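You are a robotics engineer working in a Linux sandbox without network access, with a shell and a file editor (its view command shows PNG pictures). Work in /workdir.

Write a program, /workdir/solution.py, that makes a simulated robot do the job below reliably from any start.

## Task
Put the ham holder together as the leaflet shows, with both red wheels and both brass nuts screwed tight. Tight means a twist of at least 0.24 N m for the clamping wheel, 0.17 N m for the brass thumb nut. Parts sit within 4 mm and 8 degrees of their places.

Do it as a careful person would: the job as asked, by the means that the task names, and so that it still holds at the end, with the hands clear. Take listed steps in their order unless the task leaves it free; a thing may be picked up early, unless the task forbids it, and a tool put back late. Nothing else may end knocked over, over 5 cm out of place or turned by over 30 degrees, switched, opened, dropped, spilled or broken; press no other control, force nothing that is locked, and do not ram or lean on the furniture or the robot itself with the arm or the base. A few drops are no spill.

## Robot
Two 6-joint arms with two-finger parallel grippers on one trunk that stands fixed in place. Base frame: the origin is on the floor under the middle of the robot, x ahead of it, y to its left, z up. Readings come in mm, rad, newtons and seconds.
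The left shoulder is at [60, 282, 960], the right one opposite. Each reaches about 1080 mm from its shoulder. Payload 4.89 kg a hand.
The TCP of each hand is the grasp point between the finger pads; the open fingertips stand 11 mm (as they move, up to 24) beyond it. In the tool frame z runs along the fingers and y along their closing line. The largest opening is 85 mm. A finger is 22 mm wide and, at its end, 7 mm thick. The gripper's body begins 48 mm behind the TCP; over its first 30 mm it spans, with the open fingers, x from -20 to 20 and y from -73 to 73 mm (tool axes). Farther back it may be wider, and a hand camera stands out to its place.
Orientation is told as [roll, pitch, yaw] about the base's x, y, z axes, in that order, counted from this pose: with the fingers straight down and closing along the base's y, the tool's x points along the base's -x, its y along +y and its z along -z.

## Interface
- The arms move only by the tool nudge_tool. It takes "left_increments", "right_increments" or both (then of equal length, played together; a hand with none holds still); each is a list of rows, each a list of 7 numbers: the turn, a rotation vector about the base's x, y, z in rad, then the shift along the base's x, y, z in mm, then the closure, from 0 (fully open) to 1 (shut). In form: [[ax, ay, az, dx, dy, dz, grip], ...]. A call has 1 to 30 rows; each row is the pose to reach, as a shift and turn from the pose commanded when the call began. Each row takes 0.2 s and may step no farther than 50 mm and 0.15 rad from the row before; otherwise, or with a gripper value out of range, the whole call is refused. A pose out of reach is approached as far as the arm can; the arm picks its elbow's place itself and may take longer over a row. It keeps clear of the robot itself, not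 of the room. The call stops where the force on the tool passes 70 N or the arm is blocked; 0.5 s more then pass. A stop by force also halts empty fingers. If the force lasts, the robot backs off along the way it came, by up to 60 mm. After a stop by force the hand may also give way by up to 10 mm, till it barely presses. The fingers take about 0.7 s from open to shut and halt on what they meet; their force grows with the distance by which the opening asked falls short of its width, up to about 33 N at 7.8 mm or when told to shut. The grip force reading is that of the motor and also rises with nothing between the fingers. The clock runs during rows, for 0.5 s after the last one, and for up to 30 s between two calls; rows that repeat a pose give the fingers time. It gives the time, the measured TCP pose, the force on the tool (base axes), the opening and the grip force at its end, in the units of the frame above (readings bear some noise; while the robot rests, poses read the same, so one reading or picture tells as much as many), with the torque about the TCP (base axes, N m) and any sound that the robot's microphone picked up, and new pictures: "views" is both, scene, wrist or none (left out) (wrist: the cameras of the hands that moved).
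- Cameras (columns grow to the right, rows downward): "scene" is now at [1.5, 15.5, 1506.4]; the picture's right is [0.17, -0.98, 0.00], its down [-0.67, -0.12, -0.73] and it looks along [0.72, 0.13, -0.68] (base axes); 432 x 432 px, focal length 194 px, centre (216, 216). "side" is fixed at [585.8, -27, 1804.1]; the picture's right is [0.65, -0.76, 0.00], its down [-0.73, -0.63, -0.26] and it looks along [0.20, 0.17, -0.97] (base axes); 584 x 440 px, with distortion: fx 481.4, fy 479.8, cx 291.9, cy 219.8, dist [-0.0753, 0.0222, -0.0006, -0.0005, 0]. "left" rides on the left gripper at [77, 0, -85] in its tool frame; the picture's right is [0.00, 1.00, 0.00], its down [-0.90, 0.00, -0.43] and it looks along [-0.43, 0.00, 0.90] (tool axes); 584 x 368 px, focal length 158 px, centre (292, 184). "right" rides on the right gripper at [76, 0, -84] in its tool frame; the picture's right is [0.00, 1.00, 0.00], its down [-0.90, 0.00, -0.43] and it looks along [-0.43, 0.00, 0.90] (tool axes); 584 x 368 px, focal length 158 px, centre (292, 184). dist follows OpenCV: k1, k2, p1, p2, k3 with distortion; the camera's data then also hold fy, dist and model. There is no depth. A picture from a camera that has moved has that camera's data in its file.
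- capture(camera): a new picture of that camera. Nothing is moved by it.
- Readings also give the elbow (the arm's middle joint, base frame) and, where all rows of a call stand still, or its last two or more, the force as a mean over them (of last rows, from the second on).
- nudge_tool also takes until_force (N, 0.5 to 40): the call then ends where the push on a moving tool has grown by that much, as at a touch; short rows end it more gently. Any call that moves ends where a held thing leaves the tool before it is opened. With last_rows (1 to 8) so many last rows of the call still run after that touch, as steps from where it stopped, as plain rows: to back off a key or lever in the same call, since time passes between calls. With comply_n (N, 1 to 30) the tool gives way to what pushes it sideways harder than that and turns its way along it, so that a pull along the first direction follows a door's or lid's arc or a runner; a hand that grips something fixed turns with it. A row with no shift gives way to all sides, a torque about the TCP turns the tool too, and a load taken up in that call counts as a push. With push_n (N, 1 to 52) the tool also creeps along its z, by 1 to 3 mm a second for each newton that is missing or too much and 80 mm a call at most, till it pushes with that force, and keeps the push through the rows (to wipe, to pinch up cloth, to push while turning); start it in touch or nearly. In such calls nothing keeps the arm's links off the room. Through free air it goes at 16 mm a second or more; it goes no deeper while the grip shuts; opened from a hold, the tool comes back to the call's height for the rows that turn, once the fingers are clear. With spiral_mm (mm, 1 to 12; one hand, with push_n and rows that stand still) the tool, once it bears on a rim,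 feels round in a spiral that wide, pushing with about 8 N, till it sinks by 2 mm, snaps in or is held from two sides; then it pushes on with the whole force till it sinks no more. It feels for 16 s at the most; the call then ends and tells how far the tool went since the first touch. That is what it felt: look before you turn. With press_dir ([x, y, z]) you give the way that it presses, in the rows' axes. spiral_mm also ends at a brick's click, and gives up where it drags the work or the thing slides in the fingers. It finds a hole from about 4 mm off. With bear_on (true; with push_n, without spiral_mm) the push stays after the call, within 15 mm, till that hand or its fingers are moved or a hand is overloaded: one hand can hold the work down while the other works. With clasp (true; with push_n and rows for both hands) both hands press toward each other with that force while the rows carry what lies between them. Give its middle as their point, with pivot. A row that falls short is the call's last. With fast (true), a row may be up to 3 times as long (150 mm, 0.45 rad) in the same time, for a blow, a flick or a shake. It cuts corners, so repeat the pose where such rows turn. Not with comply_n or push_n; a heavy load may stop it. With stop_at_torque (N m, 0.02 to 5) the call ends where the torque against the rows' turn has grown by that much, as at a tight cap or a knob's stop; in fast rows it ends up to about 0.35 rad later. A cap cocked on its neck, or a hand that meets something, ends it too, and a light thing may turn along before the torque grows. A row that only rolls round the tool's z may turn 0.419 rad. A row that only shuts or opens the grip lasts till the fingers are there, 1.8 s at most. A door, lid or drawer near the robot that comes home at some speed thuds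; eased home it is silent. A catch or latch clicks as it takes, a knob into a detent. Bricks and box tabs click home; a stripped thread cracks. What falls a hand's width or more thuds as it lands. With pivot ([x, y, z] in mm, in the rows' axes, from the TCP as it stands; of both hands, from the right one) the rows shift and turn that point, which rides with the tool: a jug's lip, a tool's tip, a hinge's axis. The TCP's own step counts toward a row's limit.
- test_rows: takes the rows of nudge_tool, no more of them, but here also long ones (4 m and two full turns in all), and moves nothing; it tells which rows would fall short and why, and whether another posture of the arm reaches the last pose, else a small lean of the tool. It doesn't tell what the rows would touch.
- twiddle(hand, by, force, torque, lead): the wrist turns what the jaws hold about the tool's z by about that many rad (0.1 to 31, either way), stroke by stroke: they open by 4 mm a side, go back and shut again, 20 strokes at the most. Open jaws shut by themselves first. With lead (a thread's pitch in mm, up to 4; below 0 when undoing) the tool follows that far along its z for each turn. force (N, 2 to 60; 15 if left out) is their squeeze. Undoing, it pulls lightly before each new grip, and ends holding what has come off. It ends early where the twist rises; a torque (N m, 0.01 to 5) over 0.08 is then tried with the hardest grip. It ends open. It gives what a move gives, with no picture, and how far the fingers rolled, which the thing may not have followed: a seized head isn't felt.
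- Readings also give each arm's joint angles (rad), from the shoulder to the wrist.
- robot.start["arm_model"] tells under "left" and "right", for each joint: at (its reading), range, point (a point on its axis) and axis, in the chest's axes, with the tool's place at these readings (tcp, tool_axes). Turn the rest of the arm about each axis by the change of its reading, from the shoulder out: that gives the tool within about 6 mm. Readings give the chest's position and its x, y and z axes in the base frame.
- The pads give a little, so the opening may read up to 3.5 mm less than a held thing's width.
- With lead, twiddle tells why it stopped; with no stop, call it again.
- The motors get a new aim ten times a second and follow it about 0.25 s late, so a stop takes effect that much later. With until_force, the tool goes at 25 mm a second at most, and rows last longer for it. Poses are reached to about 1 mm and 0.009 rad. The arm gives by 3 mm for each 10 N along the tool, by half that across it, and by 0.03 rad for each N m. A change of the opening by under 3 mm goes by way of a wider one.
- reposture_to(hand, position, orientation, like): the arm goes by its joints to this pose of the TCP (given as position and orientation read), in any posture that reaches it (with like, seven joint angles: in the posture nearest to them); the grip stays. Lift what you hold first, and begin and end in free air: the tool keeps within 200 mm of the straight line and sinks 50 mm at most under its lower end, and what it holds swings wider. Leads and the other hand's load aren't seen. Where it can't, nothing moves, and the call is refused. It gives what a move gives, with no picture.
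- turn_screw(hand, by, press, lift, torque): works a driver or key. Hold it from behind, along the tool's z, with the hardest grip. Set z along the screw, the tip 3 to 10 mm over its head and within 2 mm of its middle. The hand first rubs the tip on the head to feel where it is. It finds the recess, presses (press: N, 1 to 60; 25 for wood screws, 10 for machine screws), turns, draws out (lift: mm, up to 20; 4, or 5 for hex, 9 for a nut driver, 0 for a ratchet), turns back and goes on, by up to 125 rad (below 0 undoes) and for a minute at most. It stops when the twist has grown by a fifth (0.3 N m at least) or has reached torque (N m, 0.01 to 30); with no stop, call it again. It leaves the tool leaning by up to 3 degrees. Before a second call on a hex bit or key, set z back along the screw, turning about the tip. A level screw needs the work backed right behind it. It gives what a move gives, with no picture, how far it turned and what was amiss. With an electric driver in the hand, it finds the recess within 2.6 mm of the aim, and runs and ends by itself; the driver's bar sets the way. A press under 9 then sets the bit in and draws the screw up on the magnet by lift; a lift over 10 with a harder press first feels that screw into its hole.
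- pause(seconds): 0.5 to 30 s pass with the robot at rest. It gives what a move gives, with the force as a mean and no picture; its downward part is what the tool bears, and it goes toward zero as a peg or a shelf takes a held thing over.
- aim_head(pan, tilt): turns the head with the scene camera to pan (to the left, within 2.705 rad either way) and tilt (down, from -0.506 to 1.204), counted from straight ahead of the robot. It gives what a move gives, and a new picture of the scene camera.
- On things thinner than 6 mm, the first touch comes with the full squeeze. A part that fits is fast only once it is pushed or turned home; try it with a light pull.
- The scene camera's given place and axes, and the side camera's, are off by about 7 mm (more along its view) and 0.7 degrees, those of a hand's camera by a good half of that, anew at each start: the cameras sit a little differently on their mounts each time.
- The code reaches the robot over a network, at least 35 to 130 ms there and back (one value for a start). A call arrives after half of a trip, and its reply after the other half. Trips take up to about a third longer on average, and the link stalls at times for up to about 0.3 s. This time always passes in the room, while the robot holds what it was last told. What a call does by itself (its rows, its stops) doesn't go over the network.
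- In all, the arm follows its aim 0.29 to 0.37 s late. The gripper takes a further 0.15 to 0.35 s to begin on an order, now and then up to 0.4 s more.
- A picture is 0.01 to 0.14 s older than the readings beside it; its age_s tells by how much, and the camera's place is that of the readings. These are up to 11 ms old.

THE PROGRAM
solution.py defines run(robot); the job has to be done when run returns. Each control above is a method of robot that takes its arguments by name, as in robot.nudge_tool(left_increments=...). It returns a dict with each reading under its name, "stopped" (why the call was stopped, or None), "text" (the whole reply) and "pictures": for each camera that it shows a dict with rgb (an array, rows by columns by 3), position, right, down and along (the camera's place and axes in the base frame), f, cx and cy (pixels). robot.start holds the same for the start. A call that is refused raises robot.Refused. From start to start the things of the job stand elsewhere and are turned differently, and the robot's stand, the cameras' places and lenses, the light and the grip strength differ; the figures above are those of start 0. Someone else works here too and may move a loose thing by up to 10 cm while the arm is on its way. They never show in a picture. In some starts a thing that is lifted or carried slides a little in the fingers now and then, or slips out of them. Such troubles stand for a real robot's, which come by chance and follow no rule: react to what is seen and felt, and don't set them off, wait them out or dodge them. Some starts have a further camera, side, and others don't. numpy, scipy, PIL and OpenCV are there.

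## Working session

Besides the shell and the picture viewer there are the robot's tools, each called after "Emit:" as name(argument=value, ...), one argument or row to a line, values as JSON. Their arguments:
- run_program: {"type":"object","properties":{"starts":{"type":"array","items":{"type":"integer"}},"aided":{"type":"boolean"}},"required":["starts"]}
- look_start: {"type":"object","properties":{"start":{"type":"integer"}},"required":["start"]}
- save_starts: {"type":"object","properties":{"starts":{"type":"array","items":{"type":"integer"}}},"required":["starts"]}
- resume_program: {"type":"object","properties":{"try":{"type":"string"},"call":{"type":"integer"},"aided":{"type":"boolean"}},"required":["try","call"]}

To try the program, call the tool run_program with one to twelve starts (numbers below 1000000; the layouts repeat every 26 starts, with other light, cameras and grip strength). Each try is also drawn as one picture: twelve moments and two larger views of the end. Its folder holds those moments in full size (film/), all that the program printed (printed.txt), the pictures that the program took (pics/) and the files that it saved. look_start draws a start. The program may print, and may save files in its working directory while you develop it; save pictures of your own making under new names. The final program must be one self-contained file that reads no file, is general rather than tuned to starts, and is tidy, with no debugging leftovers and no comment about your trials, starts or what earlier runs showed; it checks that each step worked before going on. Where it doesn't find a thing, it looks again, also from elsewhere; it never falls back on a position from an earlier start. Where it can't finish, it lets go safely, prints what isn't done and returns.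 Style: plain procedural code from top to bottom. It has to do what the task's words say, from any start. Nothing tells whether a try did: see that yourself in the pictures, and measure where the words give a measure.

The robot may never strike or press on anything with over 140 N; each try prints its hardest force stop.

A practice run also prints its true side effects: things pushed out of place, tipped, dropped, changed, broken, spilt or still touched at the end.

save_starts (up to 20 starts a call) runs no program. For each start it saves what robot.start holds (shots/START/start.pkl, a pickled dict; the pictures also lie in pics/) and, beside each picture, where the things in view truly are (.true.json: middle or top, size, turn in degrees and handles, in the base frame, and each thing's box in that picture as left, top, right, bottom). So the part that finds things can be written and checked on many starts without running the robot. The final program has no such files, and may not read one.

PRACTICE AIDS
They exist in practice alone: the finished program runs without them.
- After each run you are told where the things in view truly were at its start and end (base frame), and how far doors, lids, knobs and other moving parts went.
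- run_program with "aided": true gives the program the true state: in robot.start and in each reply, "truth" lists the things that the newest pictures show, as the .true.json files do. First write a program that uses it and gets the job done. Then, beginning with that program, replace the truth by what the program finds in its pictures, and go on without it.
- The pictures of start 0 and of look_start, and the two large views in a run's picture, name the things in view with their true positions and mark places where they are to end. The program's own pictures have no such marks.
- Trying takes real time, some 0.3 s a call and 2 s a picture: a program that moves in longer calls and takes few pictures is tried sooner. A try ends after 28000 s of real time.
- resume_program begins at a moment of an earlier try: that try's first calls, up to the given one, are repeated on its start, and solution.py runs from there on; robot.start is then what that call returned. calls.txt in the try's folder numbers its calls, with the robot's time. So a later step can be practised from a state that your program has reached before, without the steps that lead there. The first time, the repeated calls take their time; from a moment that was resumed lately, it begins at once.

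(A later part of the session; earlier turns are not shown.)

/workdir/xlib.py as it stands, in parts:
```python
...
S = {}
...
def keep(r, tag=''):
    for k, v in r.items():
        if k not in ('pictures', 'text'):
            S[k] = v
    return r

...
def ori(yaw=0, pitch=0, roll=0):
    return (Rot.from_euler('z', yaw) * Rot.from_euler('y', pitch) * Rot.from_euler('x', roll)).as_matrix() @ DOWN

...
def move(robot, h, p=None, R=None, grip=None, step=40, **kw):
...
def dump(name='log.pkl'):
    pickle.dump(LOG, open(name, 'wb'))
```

View /workdir/v/a.png

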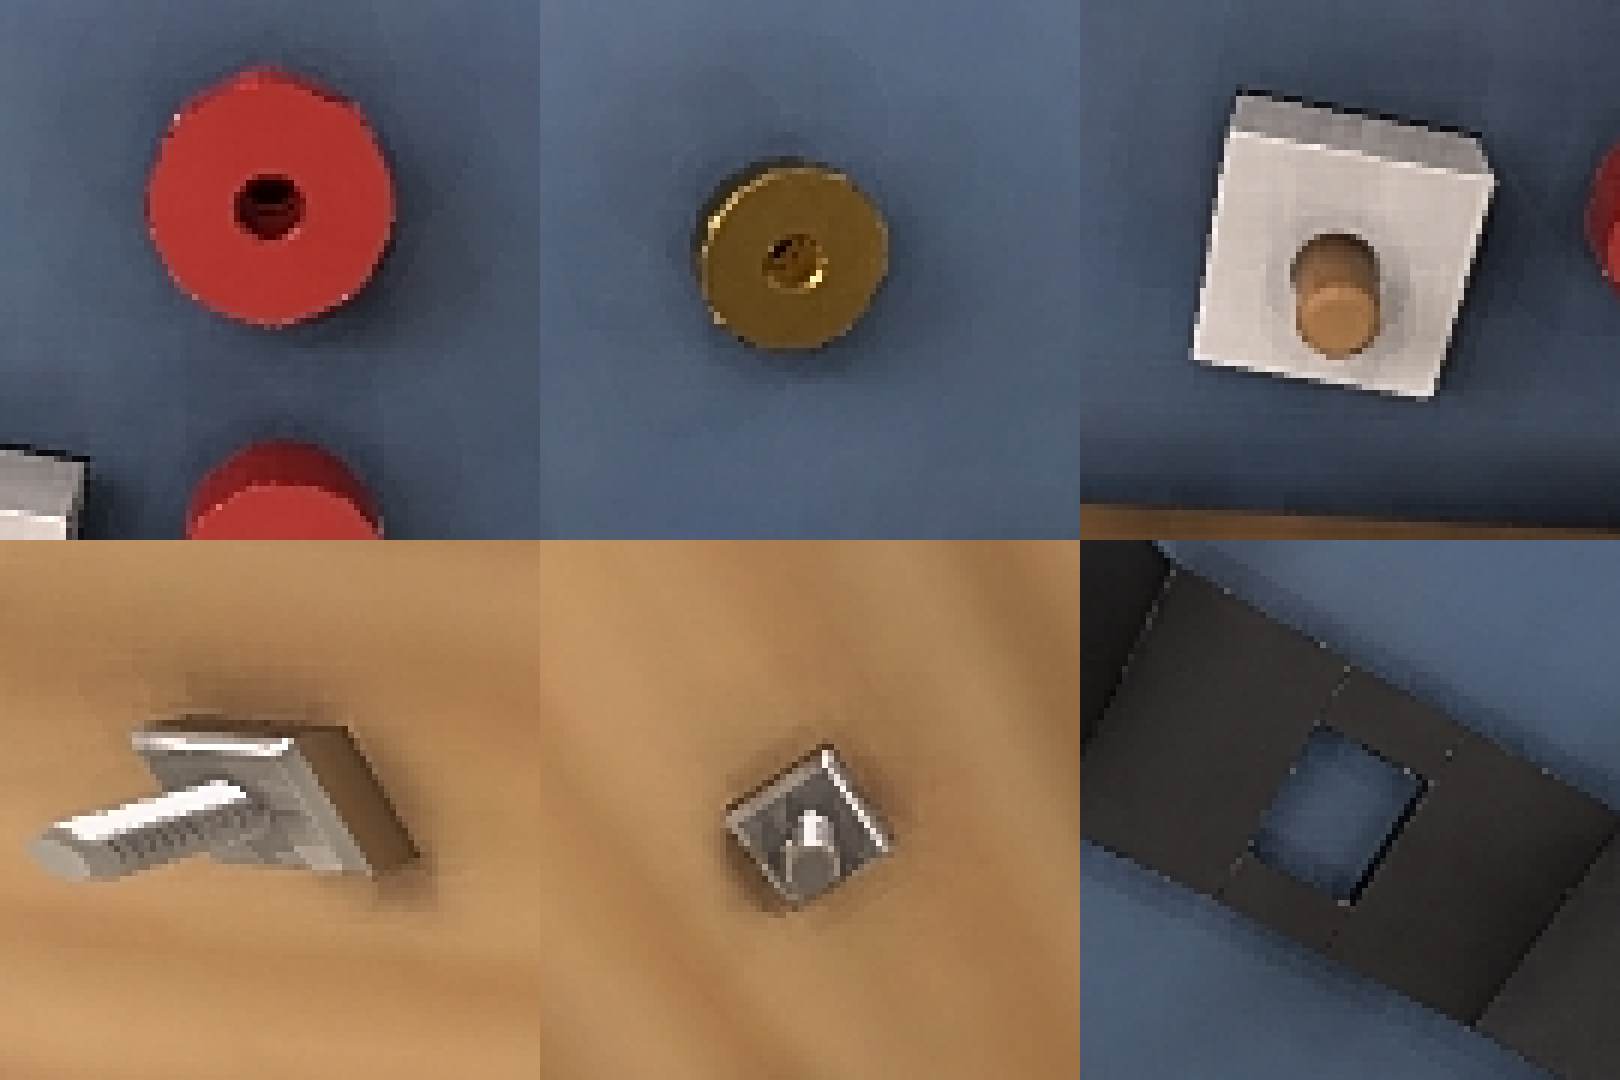

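```bash
cd /workdir; cat > meas.py <<'E'
"""dimension measuring: parametrised edge models fitted over many pictures"""
import pickle,numpy as np,cv2,sys
from scipy.spatial.transform import Rotation as Rot
from scipy.spatial import ConvexHull
from scipy.ndimage import map_coordinates
np.set_printoptions(suppress=True,precision=2,linewidth=170)
L=pickle.load(open('runs/005_start0/log.pkl','rb'))[:48]
def seg(p,q,n):
    p,q=np.array(p,float),np.array(q,float);s=(np.arange(n)+.5)/n
    s=0.08+0.84*s
    return np.c_[p+s[:,None]*(q-p),np.tile((q-p)/np.linalg.norm(q-p),(n,1))]
def circ(c,r,n=24):
    a=np.arange(n)*2*np.pi/n
    return np.c_[c[0]+r*np.cos(a),c[1]+r*np.sin(a),c[2]+0*a,-np.sin(a),np.cos(a),0*a]
def cyl(c,r,z0,z1,eye,n=24,m=5,top=True,r1=None):
    r1=r if r1 is None else r1
    d=eye[:2]-np.array(c[:2]);D=np.linalg.norm(d);b=np.arctan2(d[1],d[0]);h=np.arccos(min(1,r/D))
    E=[circ([*c[:2],z1],r1,n)] if top else []
    for a in(b-h,b+h):
        u=np.array([np.cos(a),np.sin(a)])
        E.append(seg([*(c[:2]+r*u),z0],[*(c[:2]+r1*u),z1],m))
    return E,[np.r_[circ([*c[:2],z0],r,24)[:,:3],circ([*c[:2],z1],r1,24)[:,:3]]]
def ext(top,bot,x0,x1,n=6):
    E=[];H=[]
    loop=list(top)+list(bot[::-1])
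    for i,a in enumerate(loop):
        b=loop[(i+1)%len(loop)]
        for x in(x0,x1):
            if a[1]>0.01 or b[1]>0.01 or True: E.append(seg([x,*a],[x,*b],n if i not in(len(top)-1,len(loop)-1) else 2))
        if i<len(top) or i in(len(top),len(loop)-1) : E.append(seg([x0,*a],[x1,*a],n))
    for i in range(len(top)-1):
        H.append(np.array([[x,*a] for x in(x0,x1) for a in(top[i],top[i+1],bot[i],bot[i+1])]))
    return E,H
def box(x0,x1,y0,y1,z0,z1,n=8): return ext([(y0,z1),(y1,z1)],[(y0,z0),(y1,z0)],x0,x1,n)
def cat(*parts):
    E=[];H=[]
    for p in parts:
        if isinstance(p,tuple):E+=p[0];H+=p[1]
        else:E.append(p)
    return np.vstack(E),H
def mir(pts): return [(-y,z) for y,z in pts[::-1] if y>0]+list(pts)
A=np.array
MODELS={
'wheel':(dict(r=17,h=20,hr=4.6),lambda d,e:cat(cyl(A([0,0]),d['r'],0,d['h'],e),circ([0,0,d['h']],d['hr'],12))),
'nut':(dict(r=12.5,h=16,hr=4),lambda d,e:cat(cyl(A([0,0]),d['r'],0,d['h'],e),circ([0,0,d['h']],d['hr'],12))),
'holder':(dict(w=20,h=20,r=6,top=35),lambda d,e:cat(box(-d['w'],d['w'],-d['w'],d['w'],0,d['h']),cyl(A([0,0]),d['r'],d['h'],d['top'],e,12,3))),
'dish':(dict(R=66,h=17,Ri=65,r=51,t=2,hr=15),lambda d,e:(cat(circ([0,0,d['h']],d['R'],48),circ([0,0,d['t']],d['r'],32),circ([0,0,d['t']],d['hr'],24))[0],[])),
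'board':(dict(l=200,w=75,h=22,bx=-115,bw=10,bh=32,sr=4,sh=56,px=110,pr=6,ph=38,rx=160,rr=4,rh=169),lambda d,e:cat(box(-d['l'],d['l'],-d['w'],d['w'],0,d['h'],30),
   box(d['bx']-d['bw'],d['bx']+d['bw'],-d['bw'],d['bw'],d['h'],d['bh'],3),cyl(A([d['bx'],0]),d['sr'],d['bh'],d['sh'],e,10),cyl(A([d['px'],0]),d['pr'],d['h'],d['ph'],e,10,3),cyl(A([d['rx'],0]),d['rr'],d['h'],d['rh'],e,10,16))),
'post':(dict(l=45,w=20,h=110,x1=-25,r1=7,x2=25,r2=5),lambda d,e:cat(box(-d['l'],d['l'],-d['w'],d['w'],0,d['h'],12),circ([d['x1'],0,d['h']],d['r1'],16),circ([d['x2'],0,d['h']],d['r2'],16))),
'arm':(dict(x0=-55.5,x1=-25.5,l=75,h=20,x2=55.5,w=20,th=16,hx1=-15,r1=7,hx2=35,r2=5,sx=-40.5,sy=60,sr=3,sh=64),lambda d,e:cat(box(d['x0'],d['x1'],-d['l'],d['l'],0,d['h'],12),box(d['x1'],d['x2'],-d['w'],d['w'],0,d['th']),circ([d['hx1'],0,d['th']],d['r1'],16),circ([d['hx2'],0,d['th']],d['r2'],16),
    cyl(A([d['sx'],d['sy']]),d['sr'],d['h'],d['sh'],e,8,8),cyl(A([d['sx'],-d['sy']]),d['sr'],d['h'],d['sh'],e,8,8))),
'saddle':(dict(w=14,l=75,h=26,n=38,v=10,sy=60,r=4.5),lambda d,e:cat(ext(mir([(0,d['v']),(d['n'],d['h']),(d['l'],d['h'])]),mir([(0,0),(d['n'],0),(d['l'],0)]),-d['w'],d['w']),circ([0,d['sy'],d['h']],d['r'],14),circ([0,-d['sy'],d['h']],d['r'],14))),
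'bar':(dict(w=14,l=75,t=4,a=38,b=16,h=21,sy=60,r=4.5),lambda d,e:cat(ext(mir([(d['b'],d['h']),(d['a'],d['t']),(d['l'],d['t'])]),mir([(d['b']-1,d['h']-d['t']),(d['a']-1,0),(d['l'],0)]),-d['w'],d['w']),circ([0,d['sy'],d['t']],d['r'],14),circ([0,-d['sy'],d['t']],d['r'],14))),
'cradle':(dict(w=20,l=74,t=3,a=38,h=46,q=11),lambda d,e:cat(ext(mir([(d['a'],d['t']),(d['l'],d['h'])]),mir([(d['a']+1.2,0),(d['l']+2,d['h']-2)]),-d['w'],d['w']),*[seg([d['q']*a,d['q']*b,d['t']],[-d['q']*b,d['q']*a,d['t']],5) for a,b in((1,1),(1,-1),(-1,1),(-1,-1))])),
}
OBJ=[('wheel',685,340,0),('wheel',746,342,0),('nut',660,232,0),('nut',703,170,0),('holder',751,284,-101),('dish',890,521,0),('board',881,204,-94),('post',943,-137,-91),('arm',776,-176,-56),('saddle',766,-50,-87),('bar',709,61,34),('cradle',747,573,-76)]
P={}
for k,(d,f) in MODELS.items():
    for a,v in d.items():P[k+'.'+a]=float(v)
for i,(k,x,y,a) in enumerate(OBJ): P[f'{i}.x'],P[f'{i}.y'],P[f'{i}.a']=x,y,a
for c in('left','right'):
    for a in('tx','ty','tz','rx','ry','rz','f','cx','cy','k'):P[c+'.'+a]=0.
P['z']=740.
def cam(P,l):
    c=l['cam'];p=l['pic'];C=np.c_[p['right'],p['down'],p['along']];g=lambda a:P[c+'.'+a]
    return p['position']+C@[g('tx'),g('ty'),g('tz')],C@Rot.from_rotvec(np.radians([g('rx'),g('ry'),g('rz')])).as_matrix(),p['f']+g('f'),A([291.5+g('cx'),183.5+g('cy')]),g('k')
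def proj(cm,X):
    o,C,f,c,k=cm;Y=(X-o)@C;u=Y[:,:2]/np.maximum(Y[:,2:],1e-3)
    return c+f*u*(1+k*1e-3*(u**2).sum(1,keepdims=True))
def world(P,i,cm):
    k=OBJ[i][0];R=Rot.from_euler('z',P[f'{i}.a'],degrees=True).as_matrix();t=A([P[f'{i}.x'],P[f'{i}.y'],P['z']])
    E,H=MODELS[k][1]({a:P[k+'.'+a] for a in MODELS[k][0]},R.T@(cm[0]-t))
    return E[:,:3]@R.T+t,E[:,3:]@R.T,[h@R.T+t for h in H]
def hidden(X,o,eqs):
    h=np.zeros(len(X),bool)
    for eq in eqs:
        a=X@eq[:,:3].T+eq[:,3]+0.15;b=eq[:,:3]@o+eq[:,3]+0.15
        with np.errstate(all='ignore'):s=a/(a-b)
        lo=np.where((a>0)&(b<=0),s,0).max(1);hi=np.where((a<=0)&(b>0),s,1).min(1)
        h|=(lo<hi)&~((a>0)&(b>0)).any(1)
    return h
GM=np.zeros((368,584),np.uint8)
cv2.fillPoly(GM,[A([(0,368),(60,320),(150,255),(190,240),(215,205),(245,205),(243,275),(345,275),(342,205),(375,205),(398,240),(435,255),(525,320),(584,368)])],1)
def measure(P,rng,draw=None):
    M=[]
    for j,l in enumerate(L):
        cm=cam(P,l);W=[world(P,i,cm) for i in range(len(OBJ))]
        eqs=[ConvexHull(h).equations for w in W for h in w[2]]
        if 'sm' not in l:l['sm']=cv2.GaussianBlur(l['pic']['rgb'].astype(np.float32),(0,0),0.6)
        if draw and j in draw: im=cv2.resize(l['pic']['rgb'],None,fx=4,fy=4,interpolation=cv2.INTER_CUBIC)
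        for i,(X,T,_) in enumerate(W):
            if OBJ[i][0]=='cradle' and j<17: continue
            u=proj(cm,X);t=proj(cm,X+0.1*T)-u;t/=np.linalg.norm(t,axis=1,keepdims=True)+1e-9;n=np.c_[-t[:,1],t[:,0]]
            ok=(u>6).all(1)&(u<[577,361]).all(1)&(((X-cm[0])@cm[1])[:,2]>30)&(np.linalg.norm(X-cm[0],axis=1)<300)
            idx=np.flatnonzero(ok)
            if not len(idx):continue
            idx=idx[GM[u[idx,1].astype(int),u[idx,0].astype(int)]==0]
            idx=idx[~hidden(X[idx],cm[0],eqs)]
            if not len(idx):continue
            s=np.arange(-rng-1,rng+1.01,.25)
            pr=0
            for w in(-1,0,1):
                q=u[idx,None]+s[:,None]*n[idx,None]+w*t[idx,None]
                pr=pr+np.stack([map_coordinates(l['sm'][...,c],[q[...,1],q[...,0]],order=1) for c in range(3)],-1)/3
            g=np.linalg.norm(pr[:,4:]-pr[:,:-4],axis=2);s=s[2:-2]
            pk=(g[:,1:-1]>=g[:,2:])&(g[:,1:-1]>g[:,:-2]);sc=pk*g[:,1:-1]*np.exp(-.5*(s[1:-1]/rng)**2)
            b=sc.argmax(1)+1;r=np.arange(len(b));good=sc.max(1)>8
            w=np.clip(g-0.7*g[r,b][:,None],0,None)*(abs(s-s[b][:,None])<=1.01);off=(w*s).sum(1)/(w.sum(1)+1e-9)
            tgt=u[idx]+off[:,None]*n[idx]
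            M.append((j,i,idx[good],tgt[good],n[idx][good],np.minimum(g[r,b][good]/30,1)))
            if draw and j in draw:
                for a,bb,gg in zip(u[idx],tgt,good):
                    cv2.circle(im,tuple(np.round((a+.5)*4-.5).astype(int)),2,(0,255,0) if gg else (255,0,255),-1)
        if draw and j in draw: cv2.imwrite(f'v/m{j}.png',im[...,::-1])
    return M
def res(P,M,sel=None):
    out=[]
    for j,i,idx,tgt,n,w in M:
        cm=cam(P,L[j]);out.append(((proj(cm,world(P,i,cm)[0][idx])-tgt)*n).sum(1))
    return out
def fit(P,free,rng,sig):
    M=measure(P,rng);r0=res(P,M);J=[]
    for k in free:
        Q=dict(P);Q[k]+=0.02;h=k.split('.')[0]
        J.append(np.concatenate([(res(Q,[m])[0]-r)/0.02 if (h=='z' or h==L[m[0]]['cam'] or h==str(m[1]) or h==OBJ[m[1]][0]) else 0*r for m,r in zip(M,r0)]))
    J=A(J).T;r=np.concatenate(r0);w0=np.concatenate([m[5] for m in M]);x=np.zeros(len(free))
    for it in range(15):
        e=r+J@x;w=w0/(1+(e/sig)**2)
        x=-np.linalg.solve(J.T@(J*w[:,None])+0.02*np.eye(len(x)),J.T@(w*r))
    for k,v in zip(free,x):P[k]+=v
    e=r+J@x;print('n',len(e),'med',np.median(abs(e)).round(3),flush=True)
    return M,e
if __name__=='__main__':
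    cams=[c+'.'+a for c in('left','right') for a in('tx','ty','tz','rx','ry','rz')]
    poses=[k for k in P if k[0].isdigit()]
    dims=[k for k in P if k.split('.')[0] in MODELS]
    for rng,sig in((8,3),(5,2),(3,1)): fit(P,cams+poses,rng,sig)
    for rng,sig in((4,1.5),(3,1),(2,.5),(2,.4)): fit(P,cams+poses+dims+['z'],rng,sig)
    pickle.dump(P,open('P.pkl','wb'))
    for h in dict.fromkeys(k.split('.')[0] for k in P):print(h,{k.split('.')[-1]:round(float(v),2) for k,v in P.items() if k.split('.')[0]==h})
    measure(P,2,draw=[14,19,21,26,37,42,30])
E
time python3 meas.py
```

```text
n 13971 med 0.976
n 14856 med 0.532
n 14513 med 0.43
n 14764 med 0.297
n 15126 med 0.296
n 15142 med 0.25
n 14532 med 0.238
wheel {'r': 17.01, 'h': 14.31, 'hr': 4.43}
nut {'r': 12.07, 'h': 10.1, 'hr': 3.36}
holder {'w': 19.99, 'h': 14.39, 'r': 5.97, 'top': 29.42}
dish {'R': 65.99, 'h': 11.68, 'Ri': 65.0, 'r': 54.89, 't': -2.17, 'hr': 14.85}
board {'l': 199.84, 'w': 74.83, 'h': 16.19, 'bx': -115.14, 'bw': 9.72, 'bh': 23.79, 'sr': 3.8, 'sh': 51.01, 'px': 115.01, 'pr': 5.81, 'ph': 31.2, 'rx': 165.07, 'rr': 3.94, 'rh': 162.3}
post {'l': 44.91, 'w': 20.32, 'h': 104.7, 'x1': -25.0, 'r1': 6.34, 'x2': 24.93, 'r2': 4.66}
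arm {'x0': -55.99, 'x1': -23.99, 'l': 74.78, 'h': 13.97, 'x2': 54.56, 'w': 19.92, 'th': 14.49, 'hx1': -15.25, 'r1': 6.31, 'hx2': 34.73, 'r2': 4.56, 'sx': -40.11, 'sy': 60.02, 'sr': 2.79, 'sh': 57.42}
saddle {'w': 13.96, 'l': 74.98, 'h': 20.38, 'n': 35.88, 'v': 4.33, 'sy': 60.06, 'r': 3.53}
bar {'w': 13.93, 'l': 75.07, 't': -0.61, 'a': 36.19, 'b': 15.82, 'h': 15.26, 'sy': 60.03, 'r': 3.64}
cradle {'w': 19.81, 'l': 75.95, 't': -4.81, 'a': 41.46, 'h': 40.1, 'q': 10.2}
0 {'x': 685.12, 'y': 339.91, 'a': -0.04}
1 {'x': 746.54, 'y': 342.35, 'a': 0.18}
2 {'x': 660.55, 'y': 231.77, 'a': 1.41}
3 {'x': 702.97, 'y': 169.69, 'a': 0.88}
4 {'x': 751.86, 'y': 283.9, 'a': -101.29}
5 {'x': 890.87, 'y': 521.51, 'a': -2.68}
6 {'x': 881.73, 'y': 204.22, 'a': -94.51}
7 {'x': 942.96, 'y': -137.18, 'a': -90.63}
8 {'x': 776.59, 'y': -176.57, 'a': -55.52}
9 {'x': 766.95, 'y': -50.18, 'a': -87.4}
10 {'x': 709.88, 'y': 60.72, 'a': 34.27}
11 {'x': 748.1, 'y': 573.13, 'a': -76.46}
left {'tx': -1.34, 'ty': -2.05, 'tz': 5.69, 'rx': 0.24, 'ry': 0.29, 'rz': 0.02, 'f': 0.0, 'cx': 0.0, 'cy': 0.0, 'k': 0.0}
right {'tx': -2.02, 'ty': -1.17, 'tz': -10.33, 'rx': 0.04, 'ry': 0.01, 'rz': 0.03, 'f': 0.0, 'cx': 0.0, 'cy': 0.0, 'k': 0.0}
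z {'z': 745.83}
real	1m54.104s
user	1m53.438s
sys	0m0.943s
```

```bash
cd /workdir; cat > meas2.py <<'E'
from meas import *
import meas
P=pickle.load(open('P.pkl','rb'))
dz=P['z']-740;P['z']=740.
for k in list(P):
    if k.split('.')[0] in MODELS and k.split('.')[1] in('h','top','t','bh','sh','ph','rh','th','v'):P[k]+=dz
P['cradle.t']=3;P['cradle.a']=40
cams=[c+'.'+a for c in('left','right') for a in('tx','ty','tz','rx','ry','rz')]
poses=[k for k in P if k[0].isdigit()]
dims=[k for k in P if k.split('.')[0] in MODELS and k not in('wheel.h','holder.h','post.h','saddle.h')]
P['wheel.h']=20.;P['holder.h']=20.;P['post.h']=110.;P['saddle.h']=26.
for rng,sig in((2,.5),(1.5,.4)): fit(P,cams+poses+dims,rng,sig)
for rng,sig in((1.5,.4),(1.5,.3)): M,e=fit(P,cams+poses+dims+[c+'.'+a for c in('left','right') for a in('f','cx','cy','k')],rng,sig)
pickle.dump(P,open('P2.pkl','wb'))
for h in dict.fromkeys(k.split('.')[0] for k in P):print(h,{k.split('.')[-1]:round(float(v),2) for k,v in P.items() if k.split('.')[0]==h})
measure(P,1.5,draw=[14,19,21,26,37,42,30])
def c(j,l,t,r,b): return cv2.imread(f'v/m{j}.png')[t*4:b*4,l*4:r*4]
cv2.imwrite('v/a.png',np.vstack([np.hstack([c(14,60,60,380,210),c(21,0,120,130,270)]),np.hstack([c(19,260,50,480,240),c(21,190,60,420,250)])]))
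E
time python3 meas2.py
```

```text
n 14609 med 0.222
n 14452 med 0.213
n 14445 med 0.213
n 14434 med 0.212
wheel {'r': 16.99, 'h': 20.0, 'hr': 4.47}
nut {'r': 12.1, 'h': 15.63, 'hr': 3.34}
holder {'w': 19.87, 'h': 20.0, 'r': 5.97, 'top': 34.93}
dish {'R': 66.01, 'h': 17.24, 'Ri': 65.0, 'r': 54.88, 't': 3.35, 'hr': 14.86}
board {'l': 199.97, 'w': 74.97, 'h': 21.76, 'bx': -115.17, 'bw': 9.79, 'bh': 29.41, 'sr': 3.82, 'sh': 56.6, 'px': 114.94, 'pr': 5.85, 'ph': 36.79, 'rx': 165.03, 'rr': 3.94, 'rh': 167.88}
post {'l': 44.94, 'w': 19.71, 'h': 110.0, 'x1': -25.01, 'r1': 6.38, 'x2': 24.98, 'r2': 4.66}
arm {'x0': -55.9, 'x1': -24.08, 'l': 74.81, 'h': 19.39, 'x2': 54.53, 'w': 19.9, 'th': 19.9, 'hx1': -15.26, 'r1': 6.3, 'hx2': 34.71, 'r2': 4.55, 'sx': -40.08, 'sy': 60.06, 'sr': 2.84, 'sh': 62.68}
saddle {'w': 13.9, 'l': 74.93, 'h': 26.0, 'n': 35.81, 'v': 9.78, 'sy': 60.02, 'r': 3.53}
bar {'w': 13.79, 'l': 74.99, 't': 4.8, 'a': 36.39, 'b': 15.81, 'h': 20.99, 'sy': 60.06, 'r': 3.63}
cradle {'w': 19.93, 'l': 76.05, 't': 1.79, 'a': 40.61, 'h': 45.64, 'q': 9.86}
0 {'x': 685.11, 'y': 339.92, 'a': -0.05}
1 {'x': 746.54, 'y': 342.36, 'a': 0.12}
2 {'x': 660.52, 'y': 231.78, 'a': 1.45}
3 {'x': 702.96, 'y': 169.67, 'a': 0.75}
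4 {'x': 751.94, 'y': 283.91, 'a': -101.26}
5 {'x': 890.86, 'y': 521.5, 'a': -2.68}
6 {'x': 881.65, 'y': 204.18, 'a': -94.51}
7 {'x': 943.46, 'y': -137.1, 'a': -90.68}
8 {'x': 776.58, 'y': -176.56, 'a': -55.55}
9 {'x': 766.95, 'y': -50.19, 'a': -87.4}
10 {'x': 709.87, 'y': 60.71, 'a': 34.26}
11 {'x': 748.07, 'y': 573.66, 'a': -76.33}
left {'tx': -1.27, 'ty': -2.15, 'tz': 5.62, 'rx': 0.21, 'ry': 0.3, 'rz': 0.02, 'f': 0.22, 'cx': 0.09, 'cy': 0.12, 'k': 0.36}
right {'tx': -2.07, 'ty': -1.22, 'tz': -10.24, 'rx': 0.04, 'ry': 0.04, 'rz': 0.03, 'f': 0.25, 'cx': 0.02, 'cy': 0.12, 'k': 0.09}
z {'z': 740.0}
real	1m26.307s
user	1m21.156s
sys	0m0.874s
```

View /workdir/v/a.png

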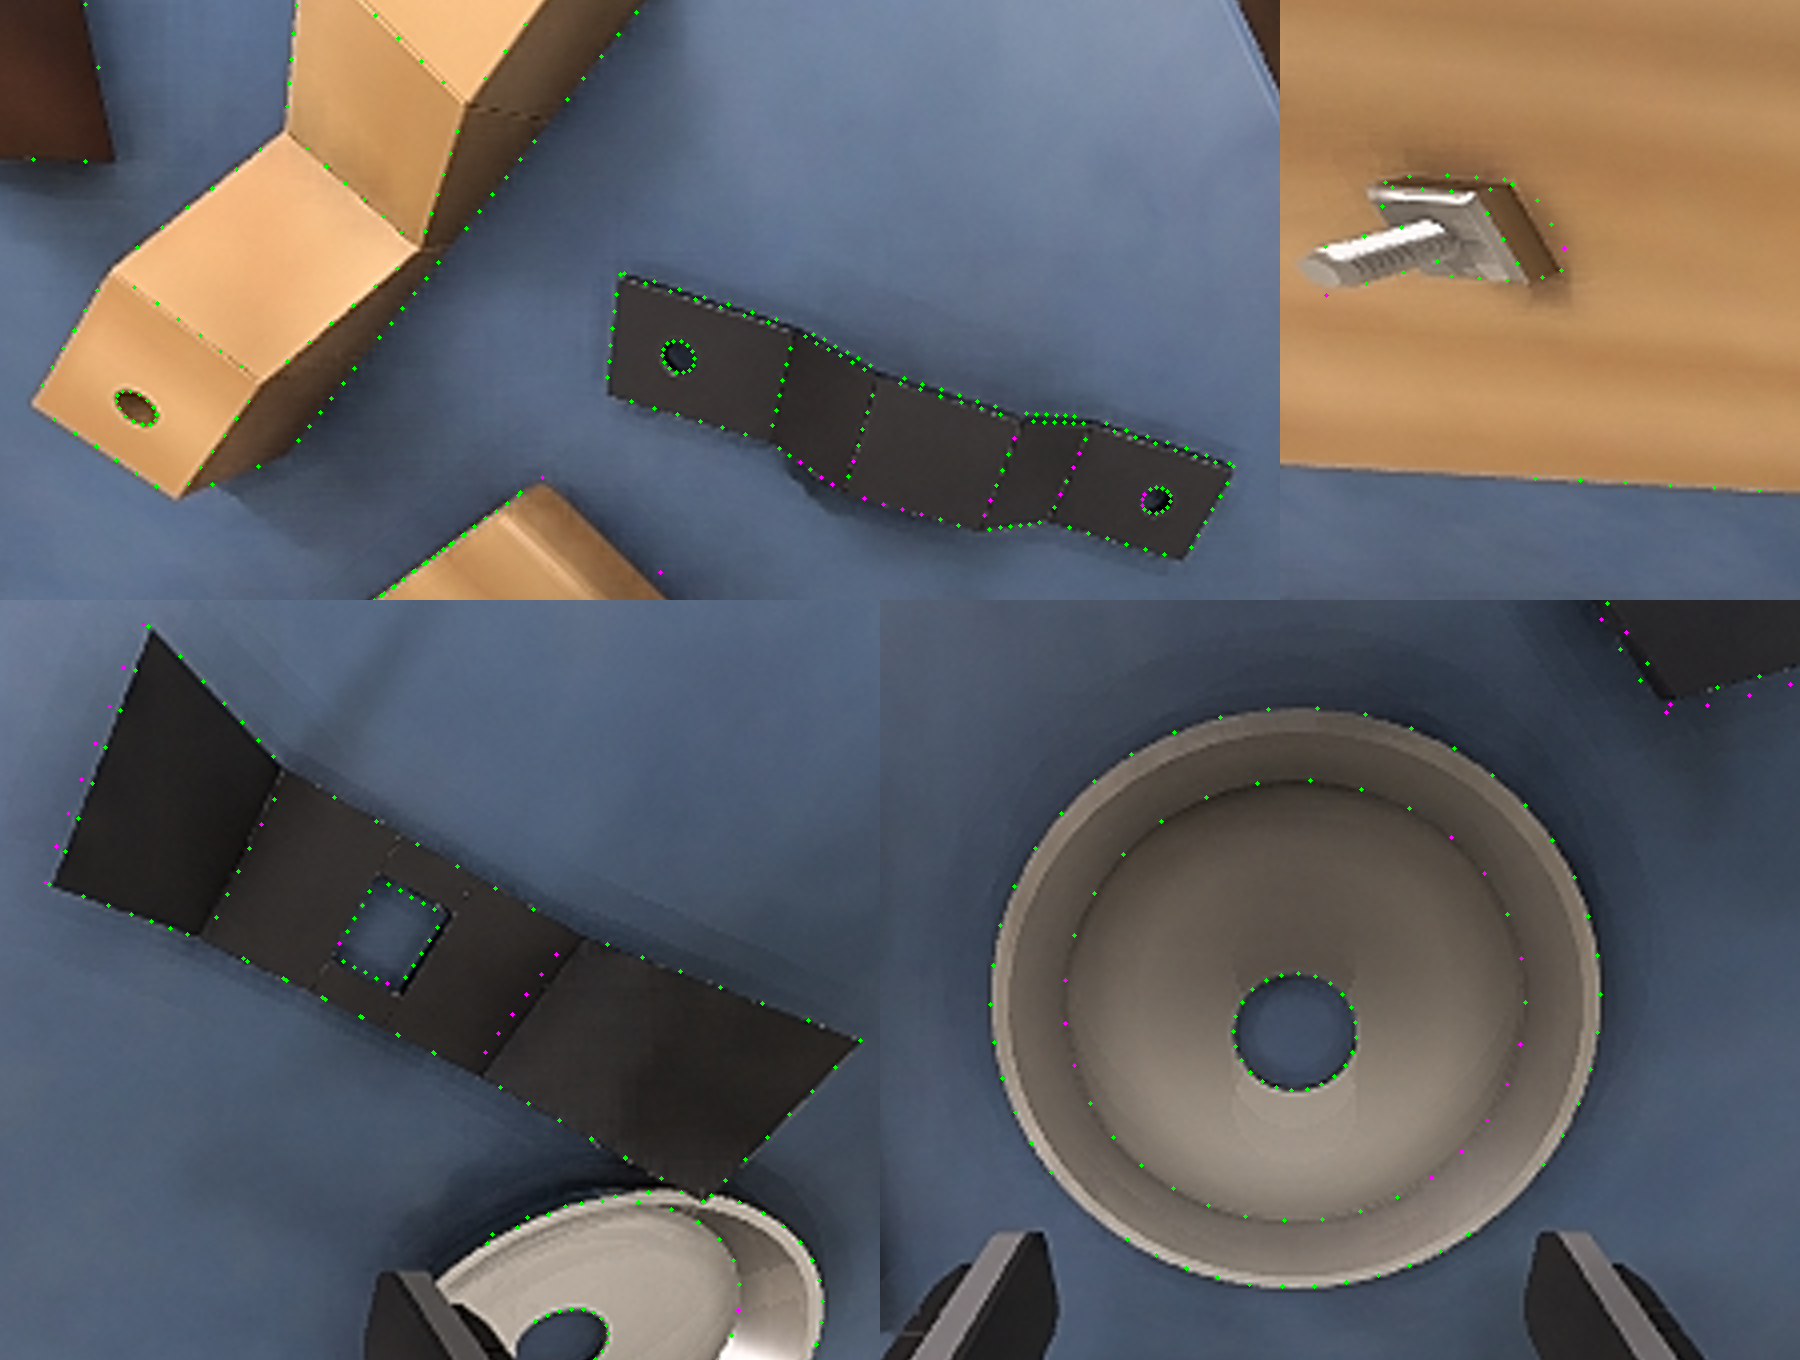

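```bash
cd /workdir; cat > meas3.py <<'E'
from meas import *
import meas
P=pickle.load(open('P2.pkl','rb'))
MODELS['cradle']=(dict(w=20,l=74,t=3,a=38,h=46,q=11,l2=76,h2=43,a2=45),lambda d,e:cat(ext(mir([(d['a'],d['t']),(d['l'],d['h'])]),mir([(d['a2'],0),(d['l2'],d['h2'])]),-d['w'],d['w']),*[seg([d['q']*a,d['q']*b,d['t']],[-d['q']*b,d['q']*a,d['t']],5) for a,b in((1,1),(1,-1),(-1,1),(-1,-1))]))
P.update({'cradle.a':43.,'cradle.t':4.,'cradle.l':73.,'cradle.l2':76.,'cradle.h2':43.5,'cradle.a2':45.,'cradle.q':10.6,'cradle.h':46.,'11.x':747.5,'11.y':573.})
P.update({'board.h':22.5,'board.bh':30.5,'board.sh':58.})
OBJ_=list(OBJ)
free=[k for k in P if k.startswith('cradle') or k.startswith('11.')]+['board.'+a for a in('bx','bw','bh','sh','sr')]
L[:]=[L[i] for i in(17,18,19,20,21,22,23,24,25,26,27,28)]*2+L[:0]
L[:]=[L[0]]*0+L[:12]
import meas as m
src=open('meas.py').read()
exec(src[src.index('def measure'):src.index('def res')].replace('j<17','False'),m.__dict__)
for rng,sig in((2,.7),(1.5,.4),(1.5,.4),(1,.3)): fit(P,free,rng,sig)
print({k:round(float(P[k]),2) for k in free})
m.measure(P,1.5,draw=[2,5,4,9])
def c(j,l,t,r,b): return cv2.imread(f'v/m{j}.png')[t*4:b*4,l*4:r*4]
L0=pickle.load(open('runs/005_start0/log.pkl','rb'))
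def d(j,l,t,r,b): return cv2.resize(L0[j]['pic']['rgb'][t:b,l:r,::-1],None,fx=4,fy=4,interpolation=cv2.INTER_CUBIC)
cv2.imwrite('v/a.png',np.vstack([np.hstack([c(5,384,20,584,220),d(1,400,70,584,270),c(4,0,80,66,280)]),np.hstack([d(9,80,130,230,250),d(33,80,150,230,270),d(42,215,90,365,210)])]))
E
time python3 meas3.py
```

```text
n 2656 med 0.298
n 2675 med 0.267
n 2671 med 0.261
n 2597 med 0.24
{'cradle.w': 19.93, 'cradle.l': 76.1, 'cradle.t': 3.92, 'cradle.a': 42.12, 'cradle.h': 45.66, 'cradle.q': 10.88, '11.x': 748.11, '11.y': 573.55, '11.a': -76.32, 'cradle.l2': 76.0, 'cradle.h2': 43.78, 'cradle.a2': 41.86, 'board.bx': -114.95, 'board.bw': 9.15, 'board.bh': 28.77, 'board.sh': 61.1, 'board.sr': 3.77}
real	0m10.492s
user	0m9.902s
sys	0m0.446s
```

View /workdir/v/a.png

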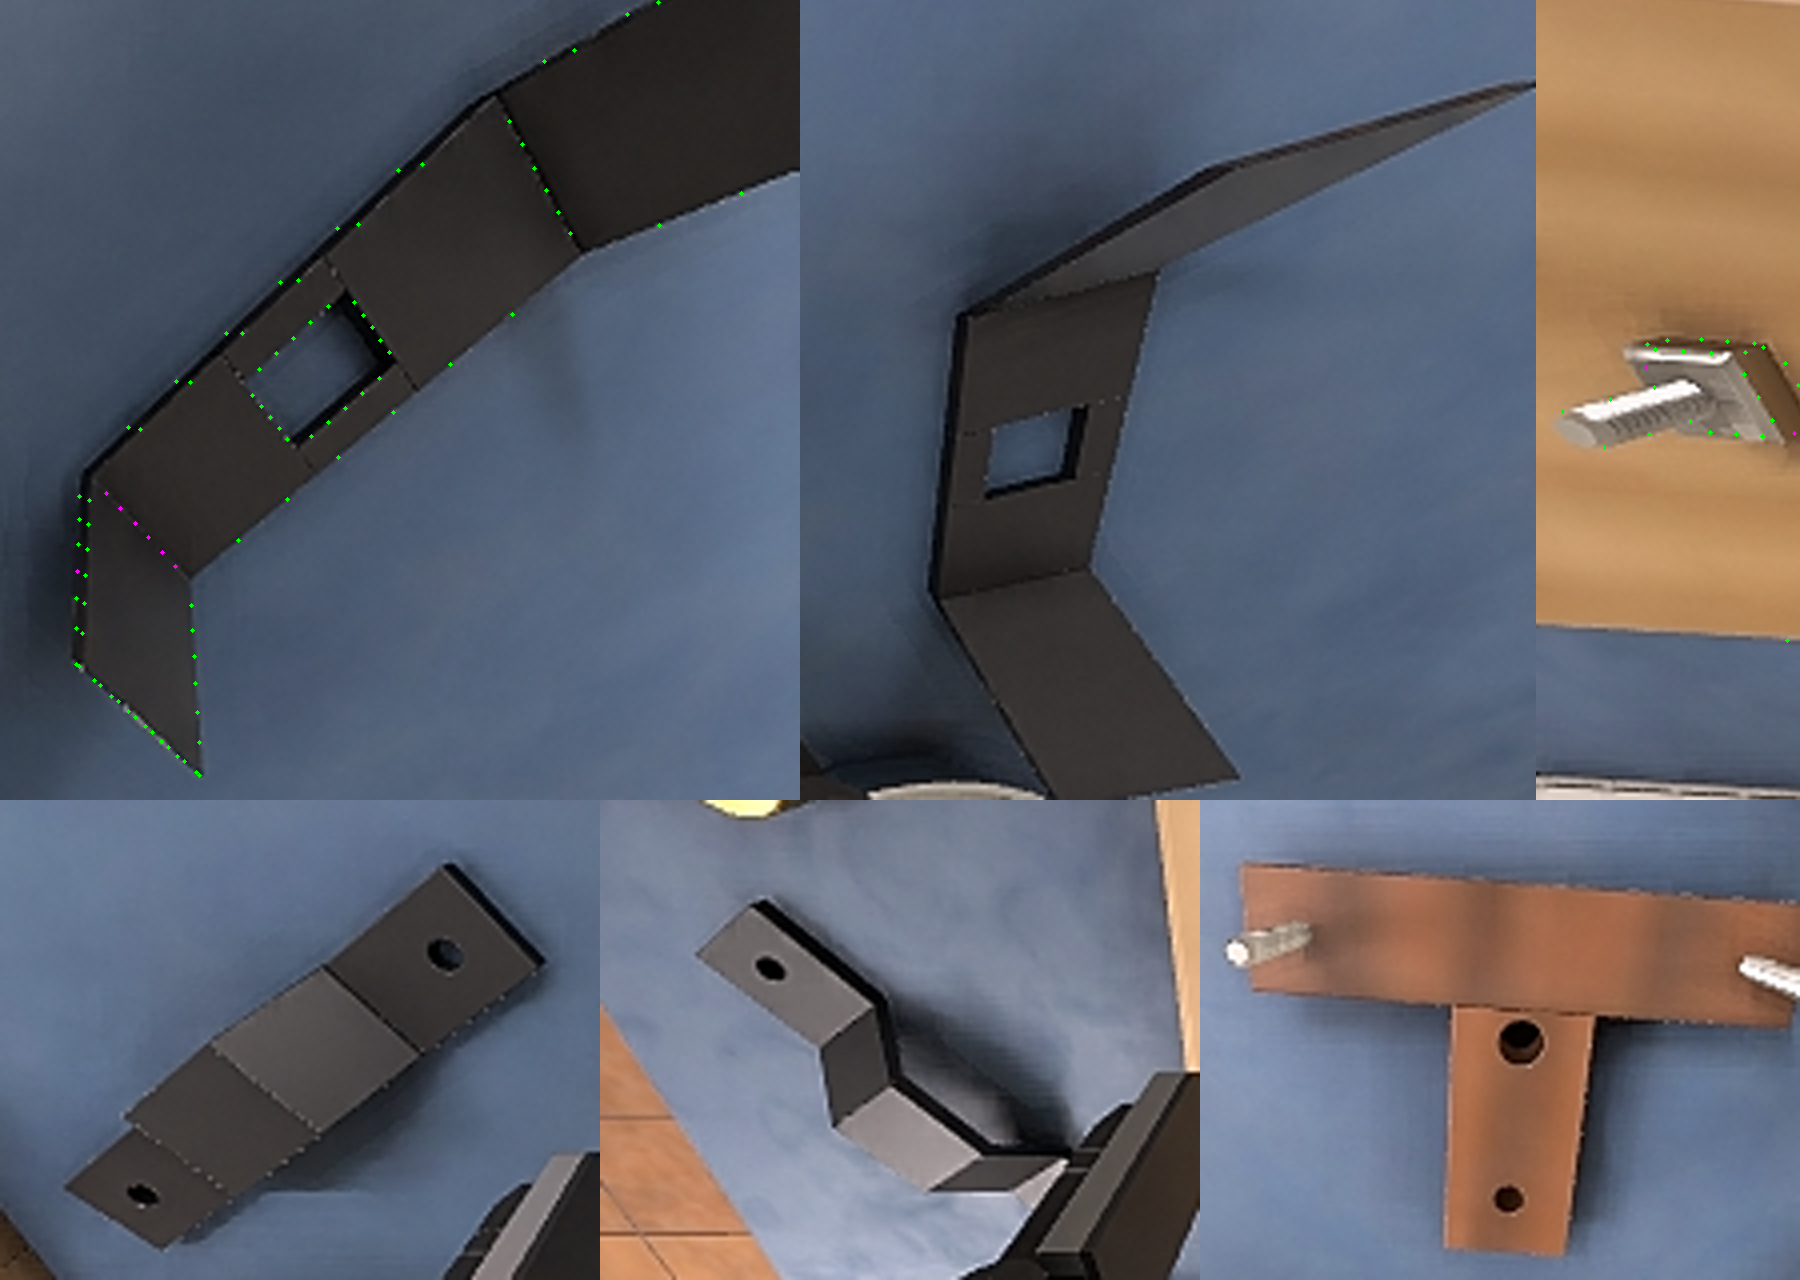

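```bash
cd /workdir; cat > e3.py <<'E'

def run(robot):
    keep(robot.start)
    h = 'left'
    def show(tag, r=None):
        print(tag, S['time_s'], S[h+'_position'], S[h+'_orientation'], S[h+'_ft_force'], S[h+'_finger_gap'], S[h+'_grip_force'], r and r['stopped'])
    def nud(rows, **kw):
        return keep(robot.nudge_tool(left_increments=rows, **kw))
    move(robot, h, [700, 640, 950], ori())
    for i in range(3):
        keep(robot.pause(seconds=0.5)); show('pause')
    move(robot, h, [720, 660, 850], ori(-1.57))
    for i in range(3):
        keep(robot.pause(seconds=0.5)); show('pause')
    for d in (0.2, 0.2, 0.2, 0.2, -0.2, -0.2, -0.2, 0.5, 0.5, -0.5, -0.5, 1, -1, 0, 0):
        nud([[0, 0, 0, d, d, 0, 0]] * 2); show(f'step {d}')
    for d in (0.002, 0.002, -0.004, 0.004):
        nud([[d, d, d, 0, 0, 0, 0]] * 2); show(f'turn {d}')
    for i in range(5):
        nud([[0, 0, 0, 0, 0, -2 * (k + 1), 0] for k in range(5)]); show('down 10')
    for g in (0.0, 0.2, 0.4, 0.55, 0.7, 0.85, 1.0):
        nud([[0, 0, 0, 0, 0, 0, g]] * 2); show(f'grip {g}')
        r = nud([[0, 0, 0, 0, 0, -2 * (k + 1), g] for k in range(30)], until_force=2); show('touch', r)
        if g == 0: print(r['text'])
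        keep(robot.pause(seconds=0.5)); show('pause')
        nud([[0, 0, 0, 0, 0, 20, g]] * 2); show('up 20')
    r = nud([[0, 0, 0, 0, 0, -2 * (k + 1), g] for k in range(9)]); show('near', r)
    r = nud([[0, 0, 0, 0, 0, 0, g]] * 10, push_n=8); show('push', r); print(r['text'])
    nud([[0, 0, 0, 0, 0, 20, g]] * 2); show('up 20')
    print(robot.test_rows(left_increments=[[0,0,0,300,-500,100,1]]))
E
cat xlib.py e3.py > solution.py
```

```text
(no output)
```

Emit:
run_program(
  starts=[0],
)

```text
start 0: the program ran to its end; ended at 97 s after 64 calls; force stops 0; side effects: none; picture: runs/006_start0/film.png
truly, at the start (base frame, mm): ham holder board middle [881.0, 204.0, 824.0], turned -94.0 degrees; fat dish middle [890.0, 521.0, 748.0], turned -98.0 degrees; ham cradle middle [718.0, 510.0, 763.0], turned -73.0 degrees; wooden post middle [943.0, -137.0, 795.0], turned -91.0 degrees; dowel middle [751.0, 284.0, 760.0], turned -101.0 degrees; cross arm middle [776.0, -176.0, 772.0], turned -56.0 degrees; hoof saddle middle [766.0, -50.0, 753.0], turned -87.0 degrees; clamp bar middle [709.0, 61.0, 750.0], turned 34.0 degrees; clamping wheel middle [685.0, 340.0, 750.0], turned -66.0 degrees; brass thumb nut middle [660.0, 232.0, 748.0], turned -105.0 degrees; clamping wheel middle [746.0, 342.0, 750.0], turned -97.0 degrees; brass thumb nut middle [703.0, 170.0, 748.0], turned -91.0 degrees; dowel holder middle [751.0, 284.0, 750.0], turned -101.0 degrees
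truly, at the end (base frame, mm): ham holder board middle [881.0, 204.0, 824.0], turned -94.0 degrees; fat dish middle [890.0, 521.0, 748.0], turned -98.0 degrees; ham cradle middle [718.0, 510.0, 763.0], turned -73.0 degrees; wooden post middle [943.0, -137.0, 795.0], turned -91.0 degrees; dowel middle [751.0, 284.0, 760.0], turned -101.0 degrees; cross arm middle [776.0, -176.0, 772.0], turned -56.0 degrees; hoof saddle middle [766.0, -50.0, 753.0], turned -87.0 degrees; clamp bar middle [709.0, 61.0, 750.0], turned 34.0 degrees; clamping wheel middle [685.0, 340.0, 750.0], turned -66.0 degrees; brass thumb nut middle [660.0, 232.0, 748.0], turned -105.0 degrees; clamping wheel middle [746.0, 342.0, 750.0], turned -97.0 degrees; brass thumb nut middle [703.0, 170.0, 748.0], turned -91.0 degrees; dowel holder middle [751.0, 284.0, 750.0], turned -101.0 degrees
1.571] [-0.2, -0.4, -0.8] 12.4 0.0 None
touch 81.2 [719.1, 660.6, 764.4] [-0.004, 0.005, -1.571] [-0.2, -0.3, 1.1] 12.4 0.2 stopped in row 12 (left hand): the force on the tool changed by as much as was asked; the commanded pose now lies on the row's line, as far along as the tool got
pause 82.3 [719.2, 660.7, 764.5] [-0.004, 0.005, -1.571] [0.4, 0.4, -0.1] 12.4 0.0 None
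up 20 83.4 [720.5, 660.3, 784.2] [-0.004, 0.005, -1.571] [-0.7, -0.2, 0.2] 12.4 0.1 None
grip 1.0 84.9 [719.3, 660.1, 784.2] [-0.004, 0.005, -1.571] [0.5, -0.4, 0.5] 0.0 23.9 None
touch 88.0 [719.5, 661.4, 764.0] [-0.005, 0.005, -1.571] [0.0, 0.9, 0.0] 0.0 24.0 stopped in row 13 (left hand): the force on the tool changed by as much as was asked; the commanded pose now lies on the row's line, as far along as the tool got
pause 89.1 [719.5, 661.4, 764.0] [-0.004, 0.005, -1.571] [0.5, -0.8, -0.5] 0.0 23.7 None
up 20 90.2 [719.5, 661.4, 783.0] [-0.004, 0.005, -1.571] [0.0, -1.0, 0.8] 0.0 24.0 None
near 92.7 [719.4, 661.3, 766.4] [-0.004, 0.005, -1.571] [0.4, 0.2, -0.5] 0.0 24.4 None
push 95.4 [719.3, 661.1, 763.9] [-0.004, 0.003, -1.571] [-1.9, -0.4, 8.6] 0.0 23.9 None
time_s: 95.4
left_position: [719.3, 661.1, 763.9]
left_orientation: [-0.004, 0.003, -1.571]
left_ft_force: [-1.9, -0.4, 8.6]
left_mean force: [-1.67, -0.49, 7.15]
left_torque: [-0.08, 0.04, -0.05]
left_finger_gap: 0.0
left_grip_force: 23.9
left_joint angles: [-0.541, 0.77, 0.0, 1.524, 2.292, 1.576, -2.112]
left_elbow: [315.8, 565.0, 1266.2]
right_position: [535.1, -166.3, 1092.2]
right_orientation: [0.0, 0.0, 0.0]
right_ft_force: [-0.2, 0.7, -0.7]
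right_mean force: [-0.02, 0.01, -0.02]
right_torque: [-0.02, -0.03, 0.0]
right_finger_gap: 85.2
right_grip_force: 0.0
right_joint angles: [0.239, 0.079, 0.0, 1.62, 1.698, 1.571, 0.239]
right_elbow: [92.2, -403.2, 1385.3]
left joints allow a turn about the tool's z of: [0.873, -5.061]
chest position: [-0.3, -0.3, 960.0]
chest axes: [[1.0, 0.0, 0.0002], [0.0, 1.0, 0.0002], [-0.0002, -0.0002, 1.0]]
head pan, tilt: [0.176, 0.75]
up 20 96.5 [719.2, 661.2, 779.9] [-0.004, 0.005, -1.571] [0.8, 0.8, 0.6] 0.0 24.2 None
{'stopped': None, 'text': 'left hand would fall short: row 1 (row 1: joint 3 at its end (1 is at the shoulder); short by 117.0 mm and 0.0 rad; no clear posture reaches the last pose from here)', 'left hand would fall short': 'row 1 (row 1: joint 3 at its end (1 is at the shoulder); short by 117.0 mm and 0.0 rad; no clear posture reaches the last pose from here)', 'pictures': {}}
```

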